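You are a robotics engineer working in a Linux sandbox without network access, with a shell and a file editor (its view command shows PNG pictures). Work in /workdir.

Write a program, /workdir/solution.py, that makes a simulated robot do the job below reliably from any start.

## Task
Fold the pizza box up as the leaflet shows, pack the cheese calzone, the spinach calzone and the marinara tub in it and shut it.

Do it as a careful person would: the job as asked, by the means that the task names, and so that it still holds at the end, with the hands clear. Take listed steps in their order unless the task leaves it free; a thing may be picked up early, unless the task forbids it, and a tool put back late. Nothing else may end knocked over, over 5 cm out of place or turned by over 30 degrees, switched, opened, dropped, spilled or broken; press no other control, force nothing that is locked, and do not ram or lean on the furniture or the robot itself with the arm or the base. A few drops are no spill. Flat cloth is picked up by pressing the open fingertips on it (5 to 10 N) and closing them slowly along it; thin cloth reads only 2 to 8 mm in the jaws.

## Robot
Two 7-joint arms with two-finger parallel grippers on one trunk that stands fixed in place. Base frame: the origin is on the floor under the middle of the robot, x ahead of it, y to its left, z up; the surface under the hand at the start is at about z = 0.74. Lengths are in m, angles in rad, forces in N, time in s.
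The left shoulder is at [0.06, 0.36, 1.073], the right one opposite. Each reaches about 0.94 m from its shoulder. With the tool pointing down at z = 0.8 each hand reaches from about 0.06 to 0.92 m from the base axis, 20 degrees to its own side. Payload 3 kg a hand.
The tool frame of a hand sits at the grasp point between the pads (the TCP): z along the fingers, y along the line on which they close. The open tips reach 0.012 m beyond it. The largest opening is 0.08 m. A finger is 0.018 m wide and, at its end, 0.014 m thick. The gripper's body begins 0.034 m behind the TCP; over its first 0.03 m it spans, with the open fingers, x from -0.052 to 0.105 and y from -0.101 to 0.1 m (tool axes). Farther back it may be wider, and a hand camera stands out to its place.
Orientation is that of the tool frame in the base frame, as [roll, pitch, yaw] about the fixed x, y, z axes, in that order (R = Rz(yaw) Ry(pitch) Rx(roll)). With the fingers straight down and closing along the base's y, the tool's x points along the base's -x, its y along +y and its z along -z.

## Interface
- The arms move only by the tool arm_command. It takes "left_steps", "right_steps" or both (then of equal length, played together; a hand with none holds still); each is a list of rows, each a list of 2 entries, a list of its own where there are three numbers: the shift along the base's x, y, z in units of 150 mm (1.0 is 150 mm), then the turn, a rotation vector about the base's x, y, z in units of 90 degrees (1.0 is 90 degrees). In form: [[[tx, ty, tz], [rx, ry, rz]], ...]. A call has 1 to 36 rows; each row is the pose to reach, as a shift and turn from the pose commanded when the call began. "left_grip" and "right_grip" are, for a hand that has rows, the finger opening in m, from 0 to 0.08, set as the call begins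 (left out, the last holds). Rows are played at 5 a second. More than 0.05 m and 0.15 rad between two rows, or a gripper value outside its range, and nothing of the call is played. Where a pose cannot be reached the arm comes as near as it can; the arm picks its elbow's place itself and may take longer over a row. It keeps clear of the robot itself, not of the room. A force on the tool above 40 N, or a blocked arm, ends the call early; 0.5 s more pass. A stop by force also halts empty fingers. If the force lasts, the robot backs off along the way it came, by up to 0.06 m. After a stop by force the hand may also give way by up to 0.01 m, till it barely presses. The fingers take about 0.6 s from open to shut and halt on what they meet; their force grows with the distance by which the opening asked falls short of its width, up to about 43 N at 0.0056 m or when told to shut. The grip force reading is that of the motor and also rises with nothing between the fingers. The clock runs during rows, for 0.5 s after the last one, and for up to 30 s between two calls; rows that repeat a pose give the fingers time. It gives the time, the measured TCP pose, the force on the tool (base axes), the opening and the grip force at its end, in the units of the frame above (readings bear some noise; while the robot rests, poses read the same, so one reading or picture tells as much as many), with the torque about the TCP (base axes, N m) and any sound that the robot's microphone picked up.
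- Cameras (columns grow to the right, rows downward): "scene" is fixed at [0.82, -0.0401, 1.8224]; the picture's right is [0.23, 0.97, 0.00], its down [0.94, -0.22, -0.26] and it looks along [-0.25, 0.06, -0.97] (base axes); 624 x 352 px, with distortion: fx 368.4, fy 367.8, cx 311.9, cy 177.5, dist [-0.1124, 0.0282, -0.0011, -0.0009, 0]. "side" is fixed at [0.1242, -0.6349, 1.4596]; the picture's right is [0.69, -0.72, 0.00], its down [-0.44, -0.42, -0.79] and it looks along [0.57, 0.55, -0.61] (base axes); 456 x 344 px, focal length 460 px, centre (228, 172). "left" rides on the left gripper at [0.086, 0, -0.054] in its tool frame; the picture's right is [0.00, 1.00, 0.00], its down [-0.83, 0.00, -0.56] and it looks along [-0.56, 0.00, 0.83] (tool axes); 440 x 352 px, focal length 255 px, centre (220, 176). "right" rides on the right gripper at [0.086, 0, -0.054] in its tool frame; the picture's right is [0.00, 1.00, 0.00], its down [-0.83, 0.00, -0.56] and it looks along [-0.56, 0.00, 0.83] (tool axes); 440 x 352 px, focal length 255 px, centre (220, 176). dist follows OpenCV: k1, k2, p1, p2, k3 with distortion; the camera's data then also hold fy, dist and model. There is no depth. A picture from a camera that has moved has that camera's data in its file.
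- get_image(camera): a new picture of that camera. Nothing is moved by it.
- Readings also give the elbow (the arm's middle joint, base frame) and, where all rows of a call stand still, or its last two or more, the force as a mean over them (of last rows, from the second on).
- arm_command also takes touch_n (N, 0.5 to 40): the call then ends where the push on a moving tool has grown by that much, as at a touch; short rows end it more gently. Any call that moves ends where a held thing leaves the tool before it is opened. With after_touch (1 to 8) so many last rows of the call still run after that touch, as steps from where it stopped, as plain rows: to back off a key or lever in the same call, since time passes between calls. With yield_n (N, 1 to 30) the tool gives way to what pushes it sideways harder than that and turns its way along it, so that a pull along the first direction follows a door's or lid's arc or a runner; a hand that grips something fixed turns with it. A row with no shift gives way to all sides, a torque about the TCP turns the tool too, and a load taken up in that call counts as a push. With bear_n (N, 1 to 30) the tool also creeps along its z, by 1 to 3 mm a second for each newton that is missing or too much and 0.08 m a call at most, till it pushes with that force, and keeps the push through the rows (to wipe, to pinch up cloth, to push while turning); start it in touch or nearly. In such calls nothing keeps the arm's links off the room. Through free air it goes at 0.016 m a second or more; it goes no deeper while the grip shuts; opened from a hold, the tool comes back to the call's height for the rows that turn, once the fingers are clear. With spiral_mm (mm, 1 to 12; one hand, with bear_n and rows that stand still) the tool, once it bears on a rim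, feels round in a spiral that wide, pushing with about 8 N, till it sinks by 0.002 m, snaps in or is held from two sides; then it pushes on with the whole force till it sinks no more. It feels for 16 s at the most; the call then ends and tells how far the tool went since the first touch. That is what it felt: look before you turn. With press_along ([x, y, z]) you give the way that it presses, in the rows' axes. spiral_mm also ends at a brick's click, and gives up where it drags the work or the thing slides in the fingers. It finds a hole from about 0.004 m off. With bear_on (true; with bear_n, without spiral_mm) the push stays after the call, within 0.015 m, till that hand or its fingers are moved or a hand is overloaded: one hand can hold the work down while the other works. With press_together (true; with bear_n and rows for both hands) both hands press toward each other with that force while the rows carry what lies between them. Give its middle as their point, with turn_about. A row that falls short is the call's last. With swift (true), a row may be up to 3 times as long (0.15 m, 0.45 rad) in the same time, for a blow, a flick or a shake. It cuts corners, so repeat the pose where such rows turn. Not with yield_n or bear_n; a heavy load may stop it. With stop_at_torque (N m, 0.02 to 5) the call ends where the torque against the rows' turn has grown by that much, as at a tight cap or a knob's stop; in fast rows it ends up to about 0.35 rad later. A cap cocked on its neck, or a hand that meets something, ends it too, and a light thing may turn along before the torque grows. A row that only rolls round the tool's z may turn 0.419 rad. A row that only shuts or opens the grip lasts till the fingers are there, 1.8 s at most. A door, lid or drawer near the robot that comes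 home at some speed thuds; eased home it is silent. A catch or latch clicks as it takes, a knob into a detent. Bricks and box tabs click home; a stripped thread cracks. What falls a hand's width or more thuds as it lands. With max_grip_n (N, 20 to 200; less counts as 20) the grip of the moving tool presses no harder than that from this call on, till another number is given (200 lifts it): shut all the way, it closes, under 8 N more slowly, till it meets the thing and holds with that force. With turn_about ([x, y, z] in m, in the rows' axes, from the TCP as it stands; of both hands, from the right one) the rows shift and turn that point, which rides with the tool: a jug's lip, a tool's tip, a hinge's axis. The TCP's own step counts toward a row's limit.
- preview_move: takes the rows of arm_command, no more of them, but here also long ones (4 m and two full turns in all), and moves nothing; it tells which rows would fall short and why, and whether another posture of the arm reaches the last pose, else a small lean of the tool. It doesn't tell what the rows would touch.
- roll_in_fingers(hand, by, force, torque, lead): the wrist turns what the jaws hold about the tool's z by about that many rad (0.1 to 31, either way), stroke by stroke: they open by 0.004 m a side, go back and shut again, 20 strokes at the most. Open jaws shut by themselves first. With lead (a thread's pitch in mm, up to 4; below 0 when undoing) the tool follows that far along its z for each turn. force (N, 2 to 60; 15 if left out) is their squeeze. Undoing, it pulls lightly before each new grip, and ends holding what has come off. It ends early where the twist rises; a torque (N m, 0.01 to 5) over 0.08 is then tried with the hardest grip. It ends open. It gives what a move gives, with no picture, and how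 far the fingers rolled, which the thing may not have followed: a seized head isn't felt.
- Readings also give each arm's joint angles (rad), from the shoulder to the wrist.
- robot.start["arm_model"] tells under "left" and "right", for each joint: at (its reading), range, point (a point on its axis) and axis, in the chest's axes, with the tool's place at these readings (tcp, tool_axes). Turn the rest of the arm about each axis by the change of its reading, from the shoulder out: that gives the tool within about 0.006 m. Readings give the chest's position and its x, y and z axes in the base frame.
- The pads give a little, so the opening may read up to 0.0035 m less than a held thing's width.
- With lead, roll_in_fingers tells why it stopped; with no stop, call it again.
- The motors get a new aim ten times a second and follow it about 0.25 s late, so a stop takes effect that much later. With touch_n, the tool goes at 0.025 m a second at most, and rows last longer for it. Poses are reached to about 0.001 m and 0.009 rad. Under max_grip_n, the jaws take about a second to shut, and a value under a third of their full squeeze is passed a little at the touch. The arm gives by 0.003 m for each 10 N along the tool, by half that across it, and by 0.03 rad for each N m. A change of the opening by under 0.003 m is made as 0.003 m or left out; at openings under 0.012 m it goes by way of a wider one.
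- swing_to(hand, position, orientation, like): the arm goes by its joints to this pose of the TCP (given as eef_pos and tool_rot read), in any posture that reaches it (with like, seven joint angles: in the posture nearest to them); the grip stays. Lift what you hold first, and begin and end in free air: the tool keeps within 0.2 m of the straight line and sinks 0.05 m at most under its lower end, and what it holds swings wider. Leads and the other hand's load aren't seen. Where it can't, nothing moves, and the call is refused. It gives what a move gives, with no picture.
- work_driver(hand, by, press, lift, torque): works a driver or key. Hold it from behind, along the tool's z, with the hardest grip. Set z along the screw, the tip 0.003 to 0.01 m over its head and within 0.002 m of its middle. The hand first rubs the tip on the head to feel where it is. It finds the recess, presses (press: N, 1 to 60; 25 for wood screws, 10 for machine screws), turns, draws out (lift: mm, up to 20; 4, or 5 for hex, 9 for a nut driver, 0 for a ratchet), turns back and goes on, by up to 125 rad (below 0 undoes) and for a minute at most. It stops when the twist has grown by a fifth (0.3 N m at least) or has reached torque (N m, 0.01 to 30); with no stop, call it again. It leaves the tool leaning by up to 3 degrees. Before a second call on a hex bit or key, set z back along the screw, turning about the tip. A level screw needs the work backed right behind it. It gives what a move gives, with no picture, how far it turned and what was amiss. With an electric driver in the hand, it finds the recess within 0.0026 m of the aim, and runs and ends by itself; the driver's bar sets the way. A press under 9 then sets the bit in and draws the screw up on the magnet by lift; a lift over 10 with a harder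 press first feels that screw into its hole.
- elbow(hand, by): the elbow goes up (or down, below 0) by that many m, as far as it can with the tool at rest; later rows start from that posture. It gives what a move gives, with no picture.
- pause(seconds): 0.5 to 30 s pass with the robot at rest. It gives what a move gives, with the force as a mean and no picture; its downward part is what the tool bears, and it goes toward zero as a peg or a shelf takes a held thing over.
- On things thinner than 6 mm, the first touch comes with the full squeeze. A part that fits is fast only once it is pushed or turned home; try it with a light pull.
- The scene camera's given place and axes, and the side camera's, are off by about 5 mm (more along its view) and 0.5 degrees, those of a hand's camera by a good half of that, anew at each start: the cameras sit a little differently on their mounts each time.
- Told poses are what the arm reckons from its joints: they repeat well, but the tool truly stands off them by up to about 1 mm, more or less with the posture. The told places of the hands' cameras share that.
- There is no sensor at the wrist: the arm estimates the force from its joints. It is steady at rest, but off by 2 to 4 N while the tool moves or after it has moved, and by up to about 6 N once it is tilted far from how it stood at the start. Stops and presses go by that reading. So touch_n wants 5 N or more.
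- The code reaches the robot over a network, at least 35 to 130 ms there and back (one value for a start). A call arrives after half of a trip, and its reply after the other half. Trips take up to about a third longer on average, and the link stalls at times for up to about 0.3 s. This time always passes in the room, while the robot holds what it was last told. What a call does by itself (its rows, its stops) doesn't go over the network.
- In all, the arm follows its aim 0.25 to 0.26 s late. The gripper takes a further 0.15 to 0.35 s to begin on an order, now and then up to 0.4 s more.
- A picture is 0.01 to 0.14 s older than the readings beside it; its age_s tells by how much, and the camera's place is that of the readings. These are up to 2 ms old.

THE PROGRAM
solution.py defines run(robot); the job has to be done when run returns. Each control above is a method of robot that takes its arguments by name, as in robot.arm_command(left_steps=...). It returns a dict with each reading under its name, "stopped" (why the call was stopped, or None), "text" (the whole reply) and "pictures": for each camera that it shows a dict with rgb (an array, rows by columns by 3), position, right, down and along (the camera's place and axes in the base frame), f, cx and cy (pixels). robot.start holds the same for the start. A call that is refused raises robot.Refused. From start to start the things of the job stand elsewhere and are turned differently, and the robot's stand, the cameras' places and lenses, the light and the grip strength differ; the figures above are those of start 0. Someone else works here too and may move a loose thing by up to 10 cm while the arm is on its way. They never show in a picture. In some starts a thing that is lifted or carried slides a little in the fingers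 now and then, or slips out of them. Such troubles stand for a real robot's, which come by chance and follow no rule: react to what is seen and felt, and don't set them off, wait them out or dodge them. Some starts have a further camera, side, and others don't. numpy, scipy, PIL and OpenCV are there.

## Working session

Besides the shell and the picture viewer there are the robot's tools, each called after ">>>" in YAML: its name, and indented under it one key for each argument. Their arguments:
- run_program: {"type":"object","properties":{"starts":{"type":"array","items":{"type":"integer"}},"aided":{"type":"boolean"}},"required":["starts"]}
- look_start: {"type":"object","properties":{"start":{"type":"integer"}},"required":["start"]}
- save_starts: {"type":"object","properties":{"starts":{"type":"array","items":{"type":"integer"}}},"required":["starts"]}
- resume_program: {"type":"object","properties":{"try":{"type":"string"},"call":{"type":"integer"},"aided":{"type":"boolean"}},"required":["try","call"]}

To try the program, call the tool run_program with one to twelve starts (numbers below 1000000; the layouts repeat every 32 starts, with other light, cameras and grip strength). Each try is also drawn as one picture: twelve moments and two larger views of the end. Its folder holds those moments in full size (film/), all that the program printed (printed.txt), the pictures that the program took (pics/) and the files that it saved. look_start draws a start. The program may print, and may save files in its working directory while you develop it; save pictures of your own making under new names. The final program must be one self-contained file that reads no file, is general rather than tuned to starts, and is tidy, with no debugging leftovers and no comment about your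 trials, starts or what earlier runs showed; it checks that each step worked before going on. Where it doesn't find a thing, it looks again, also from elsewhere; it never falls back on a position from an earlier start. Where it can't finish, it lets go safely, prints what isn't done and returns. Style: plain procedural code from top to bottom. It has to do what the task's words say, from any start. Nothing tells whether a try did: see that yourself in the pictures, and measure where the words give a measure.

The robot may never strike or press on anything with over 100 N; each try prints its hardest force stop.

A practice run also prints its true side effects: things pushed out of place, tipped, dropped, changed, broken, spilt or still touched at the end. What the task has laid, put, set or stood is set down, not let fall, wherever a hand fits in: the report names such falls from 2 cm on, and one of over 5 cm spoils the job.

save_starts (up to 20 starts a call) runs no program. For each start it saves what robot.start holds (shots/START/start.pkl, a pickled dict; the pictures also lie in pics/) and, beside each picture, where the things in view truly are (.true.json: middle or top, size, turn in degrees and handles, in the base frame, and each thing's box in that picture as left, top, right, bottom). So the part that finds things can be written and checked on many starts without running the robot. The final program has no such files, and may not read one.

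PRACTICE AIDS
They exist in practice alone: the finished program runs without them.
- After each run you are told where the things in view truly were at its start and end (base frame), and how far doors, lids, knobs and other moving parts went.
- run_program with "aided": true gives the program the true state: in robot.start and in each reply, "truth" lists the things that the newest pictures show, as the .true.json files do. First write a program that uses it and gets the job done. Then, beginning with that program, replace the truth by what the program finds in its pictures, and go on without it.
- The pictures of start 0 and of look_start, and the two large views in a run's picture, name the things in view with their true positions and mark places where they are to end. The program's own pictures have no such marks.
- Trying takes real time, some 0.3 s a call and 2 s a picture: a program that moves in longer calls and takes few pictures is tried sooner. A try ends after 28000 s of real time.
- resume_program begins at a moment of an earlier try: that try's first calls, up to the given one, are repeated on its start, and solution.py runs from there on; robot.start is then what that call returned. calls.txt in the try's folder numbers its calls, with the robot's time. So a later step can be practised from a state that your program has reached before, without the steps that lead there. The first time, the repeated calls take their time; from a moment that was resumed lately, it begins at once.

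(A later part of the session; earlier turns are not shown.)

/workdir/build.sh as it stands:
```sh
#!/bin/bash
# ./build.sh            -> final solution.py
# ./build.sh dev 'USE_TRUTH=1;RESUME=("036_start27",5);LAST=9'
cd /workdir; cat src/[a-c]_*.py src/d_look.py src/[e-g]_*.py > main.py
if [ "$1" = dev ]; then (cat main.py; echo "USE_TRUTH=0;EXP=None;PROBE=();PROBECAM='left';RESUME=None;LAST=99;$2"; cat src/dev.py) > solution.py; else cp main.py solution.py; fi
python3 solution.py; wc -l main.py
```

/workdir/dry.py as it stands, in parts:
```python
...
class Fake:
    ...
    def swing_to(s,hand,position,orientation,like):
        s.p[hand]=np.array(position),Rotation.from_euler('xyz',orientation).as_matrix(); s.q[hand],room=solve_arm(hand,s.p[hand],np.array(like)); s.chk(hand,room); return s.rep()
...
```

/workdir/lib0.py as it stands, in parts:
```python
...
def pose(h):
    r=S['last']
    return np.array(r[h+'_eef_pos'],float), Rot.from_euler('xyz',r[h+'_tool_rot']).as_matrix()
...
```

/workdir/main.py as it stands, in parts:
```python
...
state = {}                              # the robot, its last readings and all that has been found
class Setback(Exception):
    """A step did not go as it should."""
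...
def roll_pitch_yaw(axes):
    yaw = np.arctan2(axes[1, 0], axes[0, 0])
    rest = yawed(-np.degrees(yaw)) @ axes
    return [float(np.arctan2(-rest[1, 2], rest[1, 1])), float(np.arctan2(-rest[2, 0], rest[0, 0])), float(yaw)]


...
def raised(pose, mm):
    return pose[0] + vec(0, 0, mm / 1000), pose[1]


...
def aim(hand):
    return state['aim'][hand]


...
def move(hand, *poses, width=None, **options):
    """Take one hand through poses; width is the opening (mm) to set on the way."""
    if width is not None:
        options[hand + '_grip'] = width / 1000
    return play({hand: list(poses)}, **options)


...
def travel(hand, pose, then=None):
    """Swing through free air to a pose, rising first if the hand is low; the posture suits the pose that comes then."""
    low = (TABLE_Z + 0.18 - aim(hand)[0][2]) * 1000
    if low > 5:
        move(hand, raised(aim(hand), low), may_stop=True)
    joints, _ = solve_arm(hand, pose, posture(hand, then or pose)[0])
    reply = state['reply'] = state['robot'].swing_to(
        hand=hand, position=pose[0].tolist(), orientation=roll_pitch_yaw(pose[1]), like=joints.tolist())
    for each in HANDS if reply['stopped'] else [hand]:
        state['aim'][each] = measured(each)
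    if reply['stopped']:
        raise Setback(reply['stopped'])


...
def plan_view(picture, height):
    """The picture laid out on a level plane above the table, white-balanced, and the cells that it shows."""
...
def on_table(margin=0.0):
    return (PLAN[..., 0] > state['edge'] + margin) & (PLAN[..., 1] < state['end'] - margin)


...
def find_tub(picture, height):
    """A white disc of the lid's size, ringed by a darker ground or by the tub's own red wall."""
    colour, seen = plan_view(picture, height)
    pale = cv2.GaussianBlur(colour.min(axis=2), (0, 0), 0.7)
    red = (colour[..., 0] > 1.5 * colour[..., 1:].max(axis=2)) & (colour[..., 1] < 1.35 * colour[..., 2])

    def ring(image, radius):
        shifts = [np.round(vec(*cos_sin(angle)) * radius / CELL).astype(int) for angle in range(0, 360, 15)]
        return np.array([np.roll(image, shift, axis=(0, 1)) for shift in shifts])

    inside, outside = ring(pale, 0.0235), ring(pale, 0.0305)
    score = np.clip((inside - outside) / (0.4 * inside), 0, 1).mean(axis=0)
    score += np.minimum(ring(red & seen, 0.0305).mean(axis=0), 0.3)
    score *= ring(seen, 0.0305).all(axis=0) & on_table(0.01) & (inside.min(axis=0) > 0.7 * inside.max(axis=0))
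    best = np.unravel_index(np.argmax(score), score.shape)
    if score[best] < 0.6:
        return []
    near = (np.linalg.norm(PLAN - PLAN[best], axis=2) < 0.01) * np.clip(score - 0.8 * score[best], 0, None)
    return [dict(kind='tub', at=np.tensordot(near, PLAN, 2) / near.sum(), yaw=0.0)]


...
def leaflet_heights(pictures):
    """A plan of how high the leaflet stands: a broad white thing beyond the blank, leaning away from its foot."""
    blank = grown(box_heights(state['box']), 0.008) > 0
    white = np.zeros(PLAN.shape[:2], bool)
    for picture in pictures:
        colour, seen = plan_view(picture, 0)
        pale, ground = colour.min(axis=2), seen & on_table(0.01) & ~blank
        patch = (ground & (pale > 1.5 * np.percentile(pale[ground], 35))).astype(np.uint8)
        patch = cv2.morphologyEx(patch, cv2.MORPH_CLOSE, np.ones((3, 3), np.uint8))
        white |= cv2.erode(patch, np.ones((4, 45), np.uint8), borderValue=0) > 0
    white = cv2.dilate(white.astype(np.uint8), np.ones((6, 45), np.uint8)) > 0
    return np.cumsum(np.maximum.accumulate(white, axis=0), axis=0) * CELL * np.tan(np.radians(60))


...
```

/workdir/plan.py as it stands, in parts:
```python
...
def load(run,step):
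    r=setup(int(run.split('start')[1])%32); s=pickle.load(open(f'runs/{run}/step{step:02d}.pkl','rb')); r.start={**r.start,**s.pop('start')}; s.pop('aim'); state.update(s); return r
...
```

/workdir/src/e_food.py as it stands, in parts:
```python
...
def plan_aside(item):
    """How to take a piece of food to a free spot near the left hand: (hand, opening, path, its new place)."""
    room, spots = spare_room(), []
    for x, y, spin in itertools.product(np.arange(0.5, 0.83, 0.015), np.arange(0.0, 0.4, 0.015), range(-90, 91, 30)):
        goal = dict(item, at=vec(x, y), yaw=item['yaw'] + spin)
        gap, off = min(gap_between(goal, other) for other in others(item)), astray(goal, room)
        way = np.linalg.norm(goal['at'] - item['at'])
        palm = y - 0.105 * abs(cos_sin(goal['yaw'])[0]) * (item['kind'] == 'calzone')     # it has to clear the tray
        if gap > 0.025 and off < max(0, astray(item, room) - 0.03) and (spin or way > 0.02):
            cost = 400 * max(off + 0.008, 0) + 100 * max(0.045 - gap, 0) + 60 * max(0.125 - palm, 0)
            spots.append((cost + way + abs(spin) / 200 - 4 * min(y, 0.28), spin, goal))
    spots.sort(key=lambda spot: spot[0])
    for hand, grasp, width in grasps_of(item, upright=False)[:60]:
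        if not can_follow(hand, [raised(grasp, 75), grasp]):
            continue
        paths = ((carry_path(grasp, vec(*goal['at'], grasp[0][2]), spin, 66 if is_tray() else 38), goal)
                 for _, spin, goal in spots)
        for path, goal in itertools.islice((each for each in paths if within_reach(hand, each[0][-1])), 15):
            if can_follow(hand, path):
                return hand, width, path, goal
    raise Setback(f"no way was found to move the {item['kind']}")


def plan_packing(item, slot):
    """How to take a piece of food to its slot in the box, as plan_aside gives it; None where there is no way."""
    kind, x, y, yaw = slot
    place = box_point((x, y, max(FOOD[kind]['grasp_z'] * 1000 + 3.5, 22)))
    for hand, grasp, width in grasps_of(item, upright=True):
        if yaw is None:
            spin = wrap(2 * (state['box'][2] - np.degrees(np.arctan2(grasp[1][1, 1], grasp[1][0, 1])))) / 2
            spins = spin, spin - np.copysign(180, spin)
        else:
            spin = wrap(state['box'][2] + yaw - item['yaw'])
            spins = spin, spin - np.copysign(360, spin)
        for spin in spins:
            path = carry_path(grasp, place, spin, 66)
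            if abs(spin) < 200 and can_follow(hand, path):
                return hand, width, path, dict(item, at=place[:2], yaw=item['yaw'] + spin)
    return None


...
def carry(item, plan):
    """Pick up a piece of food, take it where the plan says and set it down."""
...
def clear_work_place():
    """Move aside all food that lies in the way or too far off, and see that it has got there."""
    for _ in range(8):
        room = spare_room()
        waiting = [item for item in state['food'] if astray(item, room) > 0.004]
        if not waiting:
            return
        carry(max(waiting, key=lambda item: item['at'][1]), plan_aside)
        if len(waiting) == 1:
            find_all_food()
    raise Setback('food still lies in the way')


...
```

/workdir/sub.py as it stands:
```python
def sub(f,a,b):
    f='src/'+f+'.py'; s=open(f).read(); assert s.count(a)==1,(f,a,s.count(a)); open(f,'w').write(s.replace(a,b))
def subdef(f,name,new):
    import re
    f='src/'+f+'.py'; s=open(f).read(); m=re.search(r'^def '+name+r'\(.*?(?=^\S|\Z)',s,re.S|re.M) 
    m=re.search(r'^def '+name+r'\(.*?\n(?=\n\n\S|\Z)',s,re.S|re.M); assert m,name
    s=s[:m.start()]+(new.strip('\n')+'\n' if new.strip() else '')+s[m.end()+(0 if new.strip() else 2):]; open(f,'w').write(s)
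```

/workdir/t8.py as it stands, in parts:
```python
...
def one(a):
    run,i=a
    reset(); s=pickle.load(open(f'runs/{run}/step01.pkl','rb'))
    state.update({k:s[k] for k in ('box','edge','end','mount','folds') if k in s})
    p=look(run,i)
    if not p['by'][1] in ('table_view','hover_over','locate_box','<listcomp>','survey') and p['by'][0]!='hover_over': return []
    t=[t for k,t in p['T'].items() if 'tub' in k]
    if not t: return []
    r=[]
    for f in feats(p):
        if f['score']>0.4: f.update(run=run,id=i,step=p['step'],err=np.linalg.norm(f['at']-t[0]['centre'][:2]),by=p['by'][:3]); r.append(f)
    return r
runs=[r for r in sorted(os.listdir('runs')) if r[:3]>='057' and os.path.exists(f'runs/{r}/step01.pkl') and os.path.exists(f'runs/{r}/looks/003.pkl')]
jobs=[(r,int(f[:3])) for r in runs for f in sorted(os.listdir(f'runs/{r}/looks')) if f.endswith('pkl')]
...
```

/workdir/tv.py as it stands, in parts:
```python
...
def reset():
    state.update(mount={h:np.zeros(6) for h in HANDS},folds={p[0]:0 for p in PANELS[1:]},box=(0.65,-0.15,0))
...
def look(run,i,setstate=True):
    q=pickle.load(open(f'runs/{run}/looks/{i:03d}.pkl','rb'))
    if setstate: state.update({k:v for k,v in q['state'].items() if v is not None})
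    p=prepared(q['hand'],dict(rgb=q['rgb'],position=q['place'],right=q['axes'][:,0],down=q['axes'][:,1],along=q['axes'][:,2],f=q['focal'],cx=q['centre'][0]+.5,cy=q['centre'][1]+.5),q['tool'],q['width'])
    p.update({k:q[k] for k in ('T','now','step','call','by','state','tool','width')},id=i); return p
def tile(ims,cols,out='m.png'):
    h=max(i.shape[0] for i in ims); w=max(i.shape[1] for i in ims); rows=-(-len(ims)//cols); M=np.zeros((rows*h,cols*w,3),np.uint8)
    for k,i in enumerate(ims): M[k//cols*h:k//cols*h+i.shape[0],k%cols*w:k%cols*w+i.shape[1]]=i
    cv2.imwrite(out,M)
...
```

```bash
cd /workdir && cat src/f_fold.py
```

```text
# ---------------------------------------------------------------- shifting the box

def fork_spot():
    """The Y at which the flat right side is taken: toward the end of it that lies nearer to the robot."""
    return 40 if state['box'][2] > -8 else -60


def edge_place():
    """Where the flat blank, turned as it lies, has its right side over the table's edge so that a finger gets under it."""
    hinge = box_point((-91.5, fork_spot(), 0))
    return state['box'][0] + state['edge'] - 0.018 - hinge[0], -0.15, state['box'][2]


def fold_place():
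    """Where the tray is folded: square to the table's edge, with a corner of the front wall over it."""
    return state['edge'] + 0.05, -0.15, 0


def lid_place():
    """Where the lid is raised: its flap hangs over the table's edge."""
    return state['edge'] + 0.07, -0.09, -20


def packing_place():
    """Where the box is packed and shut: its lid lies toward the robot, between the two hands."""
    return max(state['edge'] + 0.10, 0.60), 0, -90


def is_tray():
    return state['folds']['inner wall'] > 70


def box_path(goal):
    """Places of the box from where it is to the goal."""
    change = np.subtract(goal, state['box'])
    change[2] = wrap(change[2])
    longest = max(np.linalg.norm(change[:2]) / 0.02, abs(change[2]) / 5, 1)
    return [tuple(state['box'] + part * change) for part in np.r_[0, sweep(0, 1, 1 / longest)]]


def lies_at(goal, slack):
    """Whether the box is at the goal; slack (mm) is allowed toward the robot and, threefold, sideways."""
    x, y, yaw = np.subtract(goal, state['box'])
    return abs(x) * 1000 < slack and abs(y) * 1000 < 3 * slack and abs(wrap(yaw)) < slack / 2


def shift_box(hand, goal, **options):
    """Move the hand so that the box, which it holds, comes to the goal; from here on the box counts as being there."""
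    (place, axes), back = aim(hand), yawed(-state['box'][2])
    point, poses = back @ (place - box_point((0, 0, 0))) * 1000, []
    for state['box'] in box_path(goal):
        poses.append(on_box(point, back @ axes))
    move(hand, *poses, **options)


def touch_card(x, y, axes):
    """Set the open fingertips of the right hand on card that lies flat on the table."""
    park('left')
    travel('right', on_box((x, y, 200), axes))
    move('right', on_box((x, y, 90), axes), on_box((x, y, 30), axes), width=70)
    if not move('right', on_box((x, y, 6), axes), touch_n=6) or aim('right')[0][2] > TABLE_Z + 0.022:
        raise Setback('the flat card was not felt')


def drag_blank():
    """Drag the flat blank to the table's edge under the right fingertips, which slip on it in part."""
    for _ in range(12):
        if lies_at(edge_place(), 11):
            return
        touch_card(0, -45, DOWN)
        move('right', *[aim('right')] * 4, bear_n=12)
        shift_box('right', box_path(edge_place())[:8][-1], step=0.008, bear_n=12, may_stop=True)
        lift_off('right', 60)
        locate_box('right')
    raise Setback("the blank does not come to the table's edge")


def slide_blank(slack):
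    """Hold the blank by its raised right side and slide it till it lies at the place for folding."""
    for _ in range(4):
        if lies_at(fold_place(), slack):
            return
        park('right')
        take_side('left', 0)
        shift_box('left', fold_place(), step=0.015, twist=0.06)
        let_go('left', 40)
        locate_box('left')
    raise Setback('the blank does not come to its place')


def press_tabs(x):
    """Press the rolled front wall down with the palm of the left hand, which straddles it."""
    grip('left', 16)
    move('left', on_box((x, 93.2, 25), DOWN), step=0.004)
    move('left', *[aim('left')] * 8, bear_n=30, may_stop=True)
    lift_off('left', 24)


def slide_tray(goal, slack):
    """Hold the tray by its front wall, beside the tub's place, and slide it till it lies at the goal."""
    x = -50
    for _ in range(3):
        if lies_at(goal, slack):
            return
        park('right')
        travel('left', on_box((x, 93.2, 200), DOWN))
        move('left', on_box((x, 93.2, 80), DOWN), width=50)
        approach('left', on_box((x, 93.2, 34), DOWN))
        pinch('left', 'front wall', 9)
        move('left', on_box((x, 93.2, 35), DOWN))
        shift_box('left', goal, step=0.015, twist=0.08)
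        still_pinched('left', 'front wall', 9)
        press_tabs(x)
        let_go('left')
        locate_box('left')
    raise Setback('the tray does not come to its place')


# ---------------------------------------------------------------- folding the tray

def approach(hand, pose):
    """Go the last bit to a pose, and give up at a touch."""
    if move(hand, pose, touch_n=10):
        if np.linalg.norm(aim(hand)[0] - pose[0]) > 0.004:
            raise Setback('the fingers met something on their way')
        move(hand, pose)


def let_go(hand, width=35, back=70):
    grip(hand, width)
    move(hand, backed(aim(hand), back))


def side_pose(side, angle, y, reach=37, off=0, lift=0):
    """Fingers astride a side wall or its ear at that angle, reach mm from the hinge and off mm from its plane."""
    c, s = cos_sin(angle)
    outward, normal = vec(side * c, 0, s), vec(-side * s, 0, c)
    return on_box(vec(side * 91.5, y, 1.5 + lift) + reach * outward + off * normal, tool_axes(-outward, normal))


def side_arc(side, start, end, y, lift=0):
    return [side_pose(side, angle, y, lift=lift) for angle in sweep(start, end, 7)]


def fork_side(hand, y, angle, tilted=lambda pose: pose):
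    """Get the slanted open fingers round the edge of a flat side wall, and close them so that it rises to their angle."""
    side = SIDE_OF[hand]
    c, s = cos_sin(angle)
    short = 52 * (1 - c)
    travel(hand, tilted(side_pose(side, 65, y, 200)))
    move(hand, tilted(side_pose(side, 55, y, 125)), tilted(side_pose(side, angle, y, 75)), width=104 * s + 18)
    approach(hand, tilted(side_pose(side, angle, y, 35 - short)))
    move(hand, tilted(side_pose(side, angle, y, 37 - short, off=4)))
    grip(hand, 20, rows=2)
    move(hand, tilted(side_pose(side, angle, y, 36)))
    pinch(hand, 'side wall')


def take_side(hand, y):
    """Pinch the side wall, which already stands up, and return its angle."""
    side = SIDE_OF[hand]
    angle = state['folds'][NAME_OF[side] + ' side']
    travel(hand, side_pose(side, 75, y, 190))
    move(hand, side_pose(side, angle, y, 100), side_pose(side, angle, y, 68), width=40)
    approach(hand, side_pose(side, angle, y))
    pinch(hand, 'side wall')
    return angle


def crease_side(hand, y, start):
    """Fold the pinched side wall past the upright, let its crease set, and ease it back."""
    side = SIDE_OF[hand]
    move(hand, *side_arc(side, start, 106, y, lift=3))
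    still_pinched(hand, 'side wall')
    wait(SET_TIME)
    move(hand, *side_arc(side, 106, 57, y, lift=2))
    grip(hand, 15)
    move(hand, side_pose(side, 57, y))
    let_go(hand, 40)


def crease_side_again(hand):
    park(OTHER[hand])
    crease_side(hand, 0, take_side(hand, 0))


def fold_right_side():
    if state['folds']['right side'] > 30:
        return crease_side_again('left')
    drag_blank()
    park('right')
    fork_side('left', fork_spot(), 25)
    crease_side('left', fork_spot(), 25)


def fold_left_side():
    """Tip the blank over the table's edge by its right side, so that the left side comes off the table."""
    def tilted(pose, angle=20):
        return turned_about(pose, edge, vec(0, -1, 0), angle)

    slide_blank(5)
    if state['folds']['left side'] > 30:
        return crease_side_again('right')
    park('right')
    edge = vec((state['edge'] - state['box'][0]) * 1000, 0, 0)
    move('left', *side_arc(-1, take_side('left', 40), 75, 40))
    move('left', *[tilted(aim('left'), angle) for angle in sweep(0, 20, 5)])
    still_pinched('left', 'side wall')
    fork_side('right', -50, 28, tilted)
    let_go('left', 40)
    move('left', (aim('left')[0] + (0, 0.15, 0.1), aim('left')[1]))
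    park('left')
    move('right', side_pose(1, 60, -50, lift=3), step=0.015)
    crease_side('right', -50, 60)


def fold_ear(hand, end):
    """Pinch an ear, raise its side wall by it and fold it inward."""
    side = SIDE_OF[hand]
    wall, ear = state['folds'][NAME_OF[side] + ' side'] + 12, state['folds'][ear_name(side, end)]

    def ear_pose(wall, ear, reach=39):
        c, s = cos_sin(wall)
        return turned_about(side_pose(side, wall, 122 * end, reach, lift=0.5), (side * 91.5, end * 93.2, 2),
                            vec(side * c, 0, s), ear * side * end)

    travel(hand, ear_pose(80, ear, 190))
    move(hand, ear_pose(wall, ear, 100), ear_pose(wall, ear, 68), width=52)
    approach(hand, ear_pose(wall, ear))
    pinch(hand, 'ear')
    move(hand, *[ear_pose(angle, ear) for angle in sweep(wall, 84, 7)],
         *[ear_pose(84, angle) for angle in sweep(ear, 108, 7)])
    still_pinched(hand, 'ear')
    wait(SET_TIME)
    move(hand, *[ear_pose(*angles) for angles in sweep((84, 108), (67, 55), 7)])
    let_go(hand, 36, 60)


def fold_ears(hand):
    """Fold in both ears of one side wall, while the other hand keeps the box from turning."""
    slide_blank(20)
    if hand == 'right':
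        park('right')
        take_side('left', 0)
    else:
        touch_card(20, -290, leaning(25, -1))
        move('right', raised(aim('right'), -6))
    for end in (-1, 1):
        if state['folds'][ear_name(SIDE_OF[hand], end)] < 45:
            fold_ear(hand, end)
    park(hand)
    let_go(OTHER[hand], 40 if hand == 'right' else 70)


def raise_front_wall():
    """Pin the floor with the right hand; a left fingertip lifts the front wall from below, where it overhangs."""
    def tip_at(reach, angle, pitch=50, ahead=0):
        c, s = cos_sin(pitch)
        axes = tool_axes((0, -c, -s), vec(-1, 0, 0))
        c, s = cos_sin(angle)
        return on_box(vec(x, 96.6 + reach * c + ahead, 1.5 + reach * s) - axes @ (9, 0, 12), axes)

    slide_blank(8)
    x = max((state['edge'] - box_point((0, 190, 0))[0]) * 1000 - 27, -90)
    touch_card(0, -45, leaning(15, -1))
    move('right', raised(aim('right'), -9))
    travel('left', tip_at(240, 52))
    move('left', tip_at(170, 45), tip_at(140, 10), tip_at(101, -6.5, ahead=25), width=0)
    approach('left', tip_at(101, -6.5))
    # the hand flattens as the wall rises, so that the wall's end stays clear of the palm
    rising = [tip_at(92, 20), tip_at(80, 45, 45), tip_at(70, 60, 32), tip_at(58, 76, 26), tip_at(46, 90, 30)]
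    move('left', *rising, tip_at(42, 103, 34), step=0.012, twist=0.07)
    wait(SET_TIME)
    move('left', *rising[:0:-1], tip_at(180, 50), step=0.015)
    move('right', raised(aim('right'), 100))
    park('right')


def stand_sides_upright():
    """Bring both side walls upright and return the pose in which the right hand keeps them so, by their back ears."""
    def on_ears(angle, down):
        c, s = cos_sin(angle)
        return on_box((22 + 60.7 * c, -108, 60.7 * s - 31.5 - down), leaning(15, -1))

    park('left')
    travel('right', on_box((0, -160, 200), leaning(15, -1)))
    move('left', *side_arc(-1, take_side('left', 45), 90, 45))
    move('right', on_ears(88.6, -60), on_ears(88.6, -10), width=0)
    move('right', on_ears(88.6, 0), *[on_ears(angle, 3) for angle in (90, 100, 110, 118, 124)], on_ears(124, 5), step=0.005)
    grip('left', 25)
    move('left', side_pose(-1, 88, 45, 130))
    move('right', on_ears(124, 9))
    return on_ears(124, 9)


def roll_front_wall():
    """Roll the front wall over the ears with the left fingers astride it, till its tabs click into the floor."""
    def astride(y, z, lean, width=40, finger=-1):
        c, s = cos_sin(lean)
        axes = tool_axes((0, -s, -c), vec(0, c, -s))
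        return on_box(vec(0, y, z) - axes @ (0, finger * width / 2, 12), axes)

    def close(lean, width, z=17, to=0):
        pose = astride(98.1 + 22 * max(0, -cos_sin(lean)[1]), z, lean, width, finger=1)
        play({'left': [pose] * 3, 'right': [holding]}, twist=0.03, may_stop=True, left_grip=to / 1000)

    def rock(*leans):
        for lean in leans:
            close(lean, max(opening('left') - 3, 9.5 - 0.3 * min(lean, 0)))

    if state['folds']['wall top'] > 25:
        way = (140, 150, 42), (112, 71, 42), (69, 71, 42)
    else:
        way = [(y, z, 25) for y, z in ((200, 150), (190, 72), (140, 84), (110, 88), (88, 84), (72, 75))]
    slide_blank(30)
    holding = stand_sides_upright()
    move('left', on_box((-60, 130, 170), leaning(0, 1)), astride(*way[0]), astride(*way[1]), width=40)
    move('left', *[astride(*place) for place in way[2:]], astride(63, 63, 25), step=0.01)
    state['folds'].update({'wall top': 42, 'inner wall': 51})       # how they spring back if they are let go too soon
    state['clicks'] = 0
    move('left', *[astride(99 - 40 * cos_sin(lean)[0], z, lean) for lean, z in ((17, 48), (8, 35), (0, 22))],
         step=0.005, twist=0.05)
    close(-5, 33, z=21, to=33)
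    close(-10, 26, z=18, to=26)
    close(-10, 24)
    for _ in range(10):         # rocking the shut fingers walks the tabs over the floor, and then down into their slots
        rock(0)
        rock(*((12,) if opening('left') > 9.8 else (0, -6, -12)))
        if state['clicks'] >= 2:
            break
    else:
        raise Setback('the tabs have not clicked home')
    move('right', raised(holding, 4))
    press_tabs(0)
    move('right', on_box((-10, -130, 90), leaning(15, -1)), on_box((-10, -200, 180), leaning(15, -1)))
    park('right')
    let_go('left')


# ---------------------------------------------------------------- folding the lid

def lid_frame(back, lid):
    """The middle of the lid's hinge, the way along the lid and the normal of its inner face, for these angles."""
    c, s = cos_sin(back)
    hinge = vec(0, -96.6 - 52.9 * c, 1.5 + 52.9 * s)
    c, s = cos_sin(back + lid)
    return hinge, vec(0, -c, s), vec(0, s, c)


def flap_frame(back, lid, flap):
    """As lid_frame, for the flap at the lid's end."""
    hinge, along, _ = lid_frame(back, lid)
    return (hinge + 183.1 * along, *lid_frame(back, lid + flap)[1:])


def flap_pose(back, lid, flap, reach=33):
    hinge, along, normal = flap_frame(back, lid, flap)
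    return on_box(hinge + reach * along, tool_axes(-along, normal))


def raise_lid():
    """The left hand keeps the back ears in while the right one lifts the lid by its flap; then crease wall and flap."""
    def between_ears(y, z):
        return on_box((0, y, z), leaning(0, 1))

    def at_front(y, z):
        c, s = cos_sin(15)
        return on_box((-30, y, z), tool_axes((s, 0, -c), vec(0, 1, 0)))

    slide_tray(lid_place(), 5)
    back, lid, flap = (state['folds'][name] for name in ('back wall', 'lid', 'lid flap'))
    travel('left', between_ears(60, 200))
    travel('right', on_box((0, -400, 220), turn((1, 0, 0), 50) @ DOWN))
    move('right', flap_pose(back + 15, lid, flap, 120), flap_pose(back, lid, flap, 70), width=45)
    approach('right', flap_pose(back, lid, flap))
    pinch('right', 'lid flap')
    move('right', *[flap_pose(*angles) for angles in sweep((back, lid, flap), (0, 0, 0), 5)])

    move('left', between_ears(0, 140), between_ears(-142, 110), between_ears(-142, 30), width=80)
    move('left', between_ears(-110, 28), between_ears(-86, 28), step=0.01)
    move('left', between_ears(-86, 10), touch_n=6)
    move('left', raised(aim('left'), -5))
    move('right', *[flap_pose(angle, 0, 0) for angle in sweep(0, 45, 5)])
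    grip('left', 0)
    move('left', between_ears(-86, 55), between_ears(-86, 135))

    move('left', at_front(110, 135), at_front(110, 85), width=60)
    approach('left', at_front(110, 37))
    pinch('left', 'front wall', 9)
    move('left', at_front(93.2, 37), step=0.01)
    move('right', *[flap_pose(angle, 10, 0) for angle in sweep(35, 90, 5)])
    still_pinched('right', 'lid flap')
    wait(SET_TIME)
    move('right', *[flap_pose(*angles, 0) for angles in sweep((90, 10), (40, 0), 8)])

    move('right', *[flap_pose(40, 0, angle) for angle in sweep(0, 112, 8)])
    still_pinched('right', 'lid flap')
    wait(SET_TIME)
    move('right', *[flap_pose(40, 0, angle) for angle in sweep(112, 60, 8)])
    let_go('right', 40)
    park('right')
    let_go('left')


def fold_wings():
    """Both hands pinch the lid's wings; each in turn folds its wing in while the other steadies the lid."""
    def wing_pose(hand, angle, reach=28):
        hinge, along, normal = lid_frame(state['folds']['back wall'], state['folds']['lid'])
        side = SIDE_OF[hand]
        c, s = cos_sin(angle)
        outward, facing = vec(side * c, 0, 0) + s * normal, c * normal - vec(side * s, 0, 0)
        root = hinge + (87 * side, 0, 0) + (90 if hand == 'left' else 145) * along
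        return on_box(root + reach * outward, tool_axes(-outward, side * facing))

    slide_tray(packing_place(), 8)
    angles = [state['folds'][NAME_OF[SIDE_OF[hand]] + ' lid wing'] for hand in HANDS]
    for hand in HANDS:
        travel(hand, wing_pose(hand, 45, 158))
    play({hand: [wing_pose(hand, angle / 2 + 20, 128), wing_pose(hand, angle, 65)] for hand, angle in zip(HANDS, angles)},
         left_grip=0.05, right_grip=0.05)
    for hand, angle in zip(HANDS, angles):
        approach(hand, wing_pose(hand, angle))
    play({hand: [aim(hand)] * 4 for hand in HANDS}, left_grip=0, right_grip=0, may_stop=True)
    for goal, seconds in (((115, 20), SET_TIME), ((55, 55), 0), ((50, 112), SET_TIME), ((55, 55), 0)):
        for hand in HANDS:
            still_pinched(hand, 'lid wing')
        play({hand: [wing_pose(hand, step[k]) for step in sweep(angles, goal, 7)] for k, hand in enumerate(HANDS)})
        wait(seconds)
        angles = goal
    play({hand: [aim(hand)] * 3 for hand in HANDS}, left_grip=0.04, right_grip=0.04, may_stop=True)
    play({hand: [wing_pose(hand, 55, 118), wing_pose(hand, 45, 180)] for hand in HANDS})


# ---------------------------------------------------------------- shutting the box

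def tuck_wings():
    """With shut fingers behind the lid, squeeze the wings in between the palms and swing them into the tray."""
    def carrier(hand, back, lid, reach, x=101, behind=22):
        hinge, along, normal = lid_frame(back, lid)
        side = SIDE_OF[hand]
        axes = turn((-1, 0, 0), back + lid - 110) @ yawed(12 * side) @ tool_axes((-side, 0, 0), vec(0, side, 0))
        return backed(on_box(hinge + reach * along - behind * normal + (side * x, 0, 0), axes), -34)

    def swing(places, **options):
        play({hand: [carrier(hand, *place) for place in places] for hand in HANDS}, **options)

    slide_tray(packing_place(), 15)
    start = state['folds']['back wall'], state['folds']['lid'], 145
    for hand in HANDS:
        travel(hand, raised(carrier(hand, *start, 190, 28), 120))
    swing([(*start, 190, 28), (*start, 145, 28)], left_grip=0, right_grip=0)
    swing([(*start, 126, 28), (*start, 122, 16), start], step=0.008)
    upright = 86, max(start[1], 10), 139         # the hands slip a little toward the hinge, which keeps the tray down
    swing(sweep(start, upright, 5), step=0.015)
    swing([*sweep(upright, (90, upright[1] + 10, 135), 5), *sweep((90, upright[1] + 10, 135), (90, 60, 135), 5)], step=0.01)
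    wait(SET_TIME)
    swing([(90, 60, 135, 125), (90, 52, 135, 190)], step=0.02)


def tuck_flap():
    """With the right fingers behind the box, one left finger leads the lid down while the other bends the flap in."""
    def astride(gape, reach, above=0):
        hinge, along, normal = lid_frame(90, 90 - gape)
        c, s = cos_sin(27)
        axes = tool_axes(c * normal - s * along, c * along + s * normal)
        return on_box(hinge + reach * along - (1.5 + above) * normal + (-45, 0, 0) - axes @ (0, -27.5, 12), axes)

    def backstop(y, z):
        return on_box((-4, y, z), leaning(22, -1))

    gape = 180 - state['folds']['back wall'] - state['folds']['lid']
    park('left')
    travel('right', backstop(-160, 200))
    move('right', backstop(-135, 130), backstop(-125, 57), width=80)
    move('right', backstop(-108, 57), step=0.005)
    hover = astride(gape, 160, 55)
    travel('left', (hover[0] + (0, 0.08, 0.02), hover[1]))
    move('left', hover, astride(gape, 160, 15), width=55)
    move('left', *[astride(angle, 160) for angle in np.r_[gape, sweep(gape, 20, 5)]], step=0.008)
    move('left', astride(20, 127), step=0.004)
    move('left', *[astride(angle, 127) for angle in sweep(20, 10.5, 1.5)])
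    move('left', astride(10.5, 141, 4), step=0.004)
    move('left', astride(10.5, 143, 45), astride(10.5, 104, 45))
    move('left', *[astride(angle, 104, 31) for angle in sweep(13, 1, 2)])
    move('left', astride(-4, 104, 31), touch_n=6)
    wait(SET_TIME)
    move('left', raised(aim('left'), 80), (hover[0] + (0, 0.15, 0), hover[1]))
    park('left')
    move('right', backstop(-125, 57), step=0.005)
    move('right', backstop(-150, 170))
```

```bash
cd /workdir && cat > p.py <<'E'
from sub import *
sub('c_table',"if score[best] < 0.6:","if score[best] < 0.76:")
sub('c_table',"""        pale, ground = colour.min(axis=2), seen & on_table(0.01) & ~blank
        patch = (ground & (pale > 1.5 * np.percentile(pale[ground], 35))).astype(np.uint8)
""","""        pale, table = colour.min(axis=2), seen & on_table(0.01)
        least = max(1.5 * np.percentile(pale[table & ~blank], 35), 0.75 * np.percentile(pale[table], 98))
        patch = (table & ~blank & (pale > least)).astype(np.uint8)
""")
sub('e_food',"""    \"\"\"How to take a piece of food to a free spot near the left hand: (hand, opening, path, its new place).\"\"\"""",
"""    \"\"\"How to take a piece of food to a free spot near the left hand: (hand, opening, path, its new place), or None.\"\"\"""")
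sub('e_food',"""    raise Setback(f"no way was found to move the {item['kind']}")
""","""    return None
""")
sub('e_food',"as plan_aside gives it; None where there is no way.","in the form that plan_aside gives.")
sub('e_food',"""        carry(max(waiting, key=lambda item: item['at'][1]), plan_aside)
""","""        waiting.sort(key=lambda item: -item['at'][1])
        carry(next((item for item in waiting if plan_aside(item)), waiting[0]), plan_aside)
""")
sub('a_base',"""    reply = state['reply'] = state['robot'].swing_to(
        hand=hand, position=pose[0].tolist(), orientation=roll_pitch_yaw(pose[1]), like=joints.tolist())
""","""    goal = dict(hand=hand, position=pose[0].tolist(), orientation=roll_pitch_yaw(pose[1]), like=joints.tolist())
    try:
        reply = state['reply'] = state['robot'].swing_to(**goal)
    except state['robot'].Refused:
        move(hand, raised(aim(hand), 20), may_stop=True)
        reply = state['reply'] = state['robot'].swing_to(**goal)
""")
E
PYTHONPATH=. python3 p.py && ./build.sh dev '' && cat > t7.py <<'E'
exec(open('tv.py').read())
import os
runs=[r for r in sorted(os.listdir('runs')) if r[:3]>=(sys.argv[1] if len(sys.argv)>1 else '057') and os.path.exists(f'runs/{r}/step01.pkl') and os.path.exists(f'runs/{r}/looks/003.pkl')]
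ims=[]
for run in runs:
    reset(); s=pickle.load(open(f'runs/{run}/step01.pkl','rb'))
    state.update({k:s[k] for k in ('box','edge','end','mount','folds') if k in s})
    P=[look(run,i,False) for i in (2,3)]
    h=leaflet_heights(P); c,seen=plan_view(P[1],0); im=(c*seen[...,None]).clip(0,255).astype(np.uint8)[:,:,::-1].copy()
    for hh,col in ((s['leaflet'],(0,0,255)),(h,(0,255,0))):
        cs,_=cv2.findContours((hh>0).astype(np.uint8),cv2.RETR_LIST,cv2.CHAIN_APPROX_SIMPLE); cv2.drawContours(im,cs,-1,col,2)
    im=cv2.resize(im[::-1,::-1],None,fx=.62,fy=.62); cv2.putText(im,run,(3,230),0,.5,(0,255,255),1); ims.append(im)
tile(ims,4)
E
python3 t7.py
```

```text
1627 main.py
```

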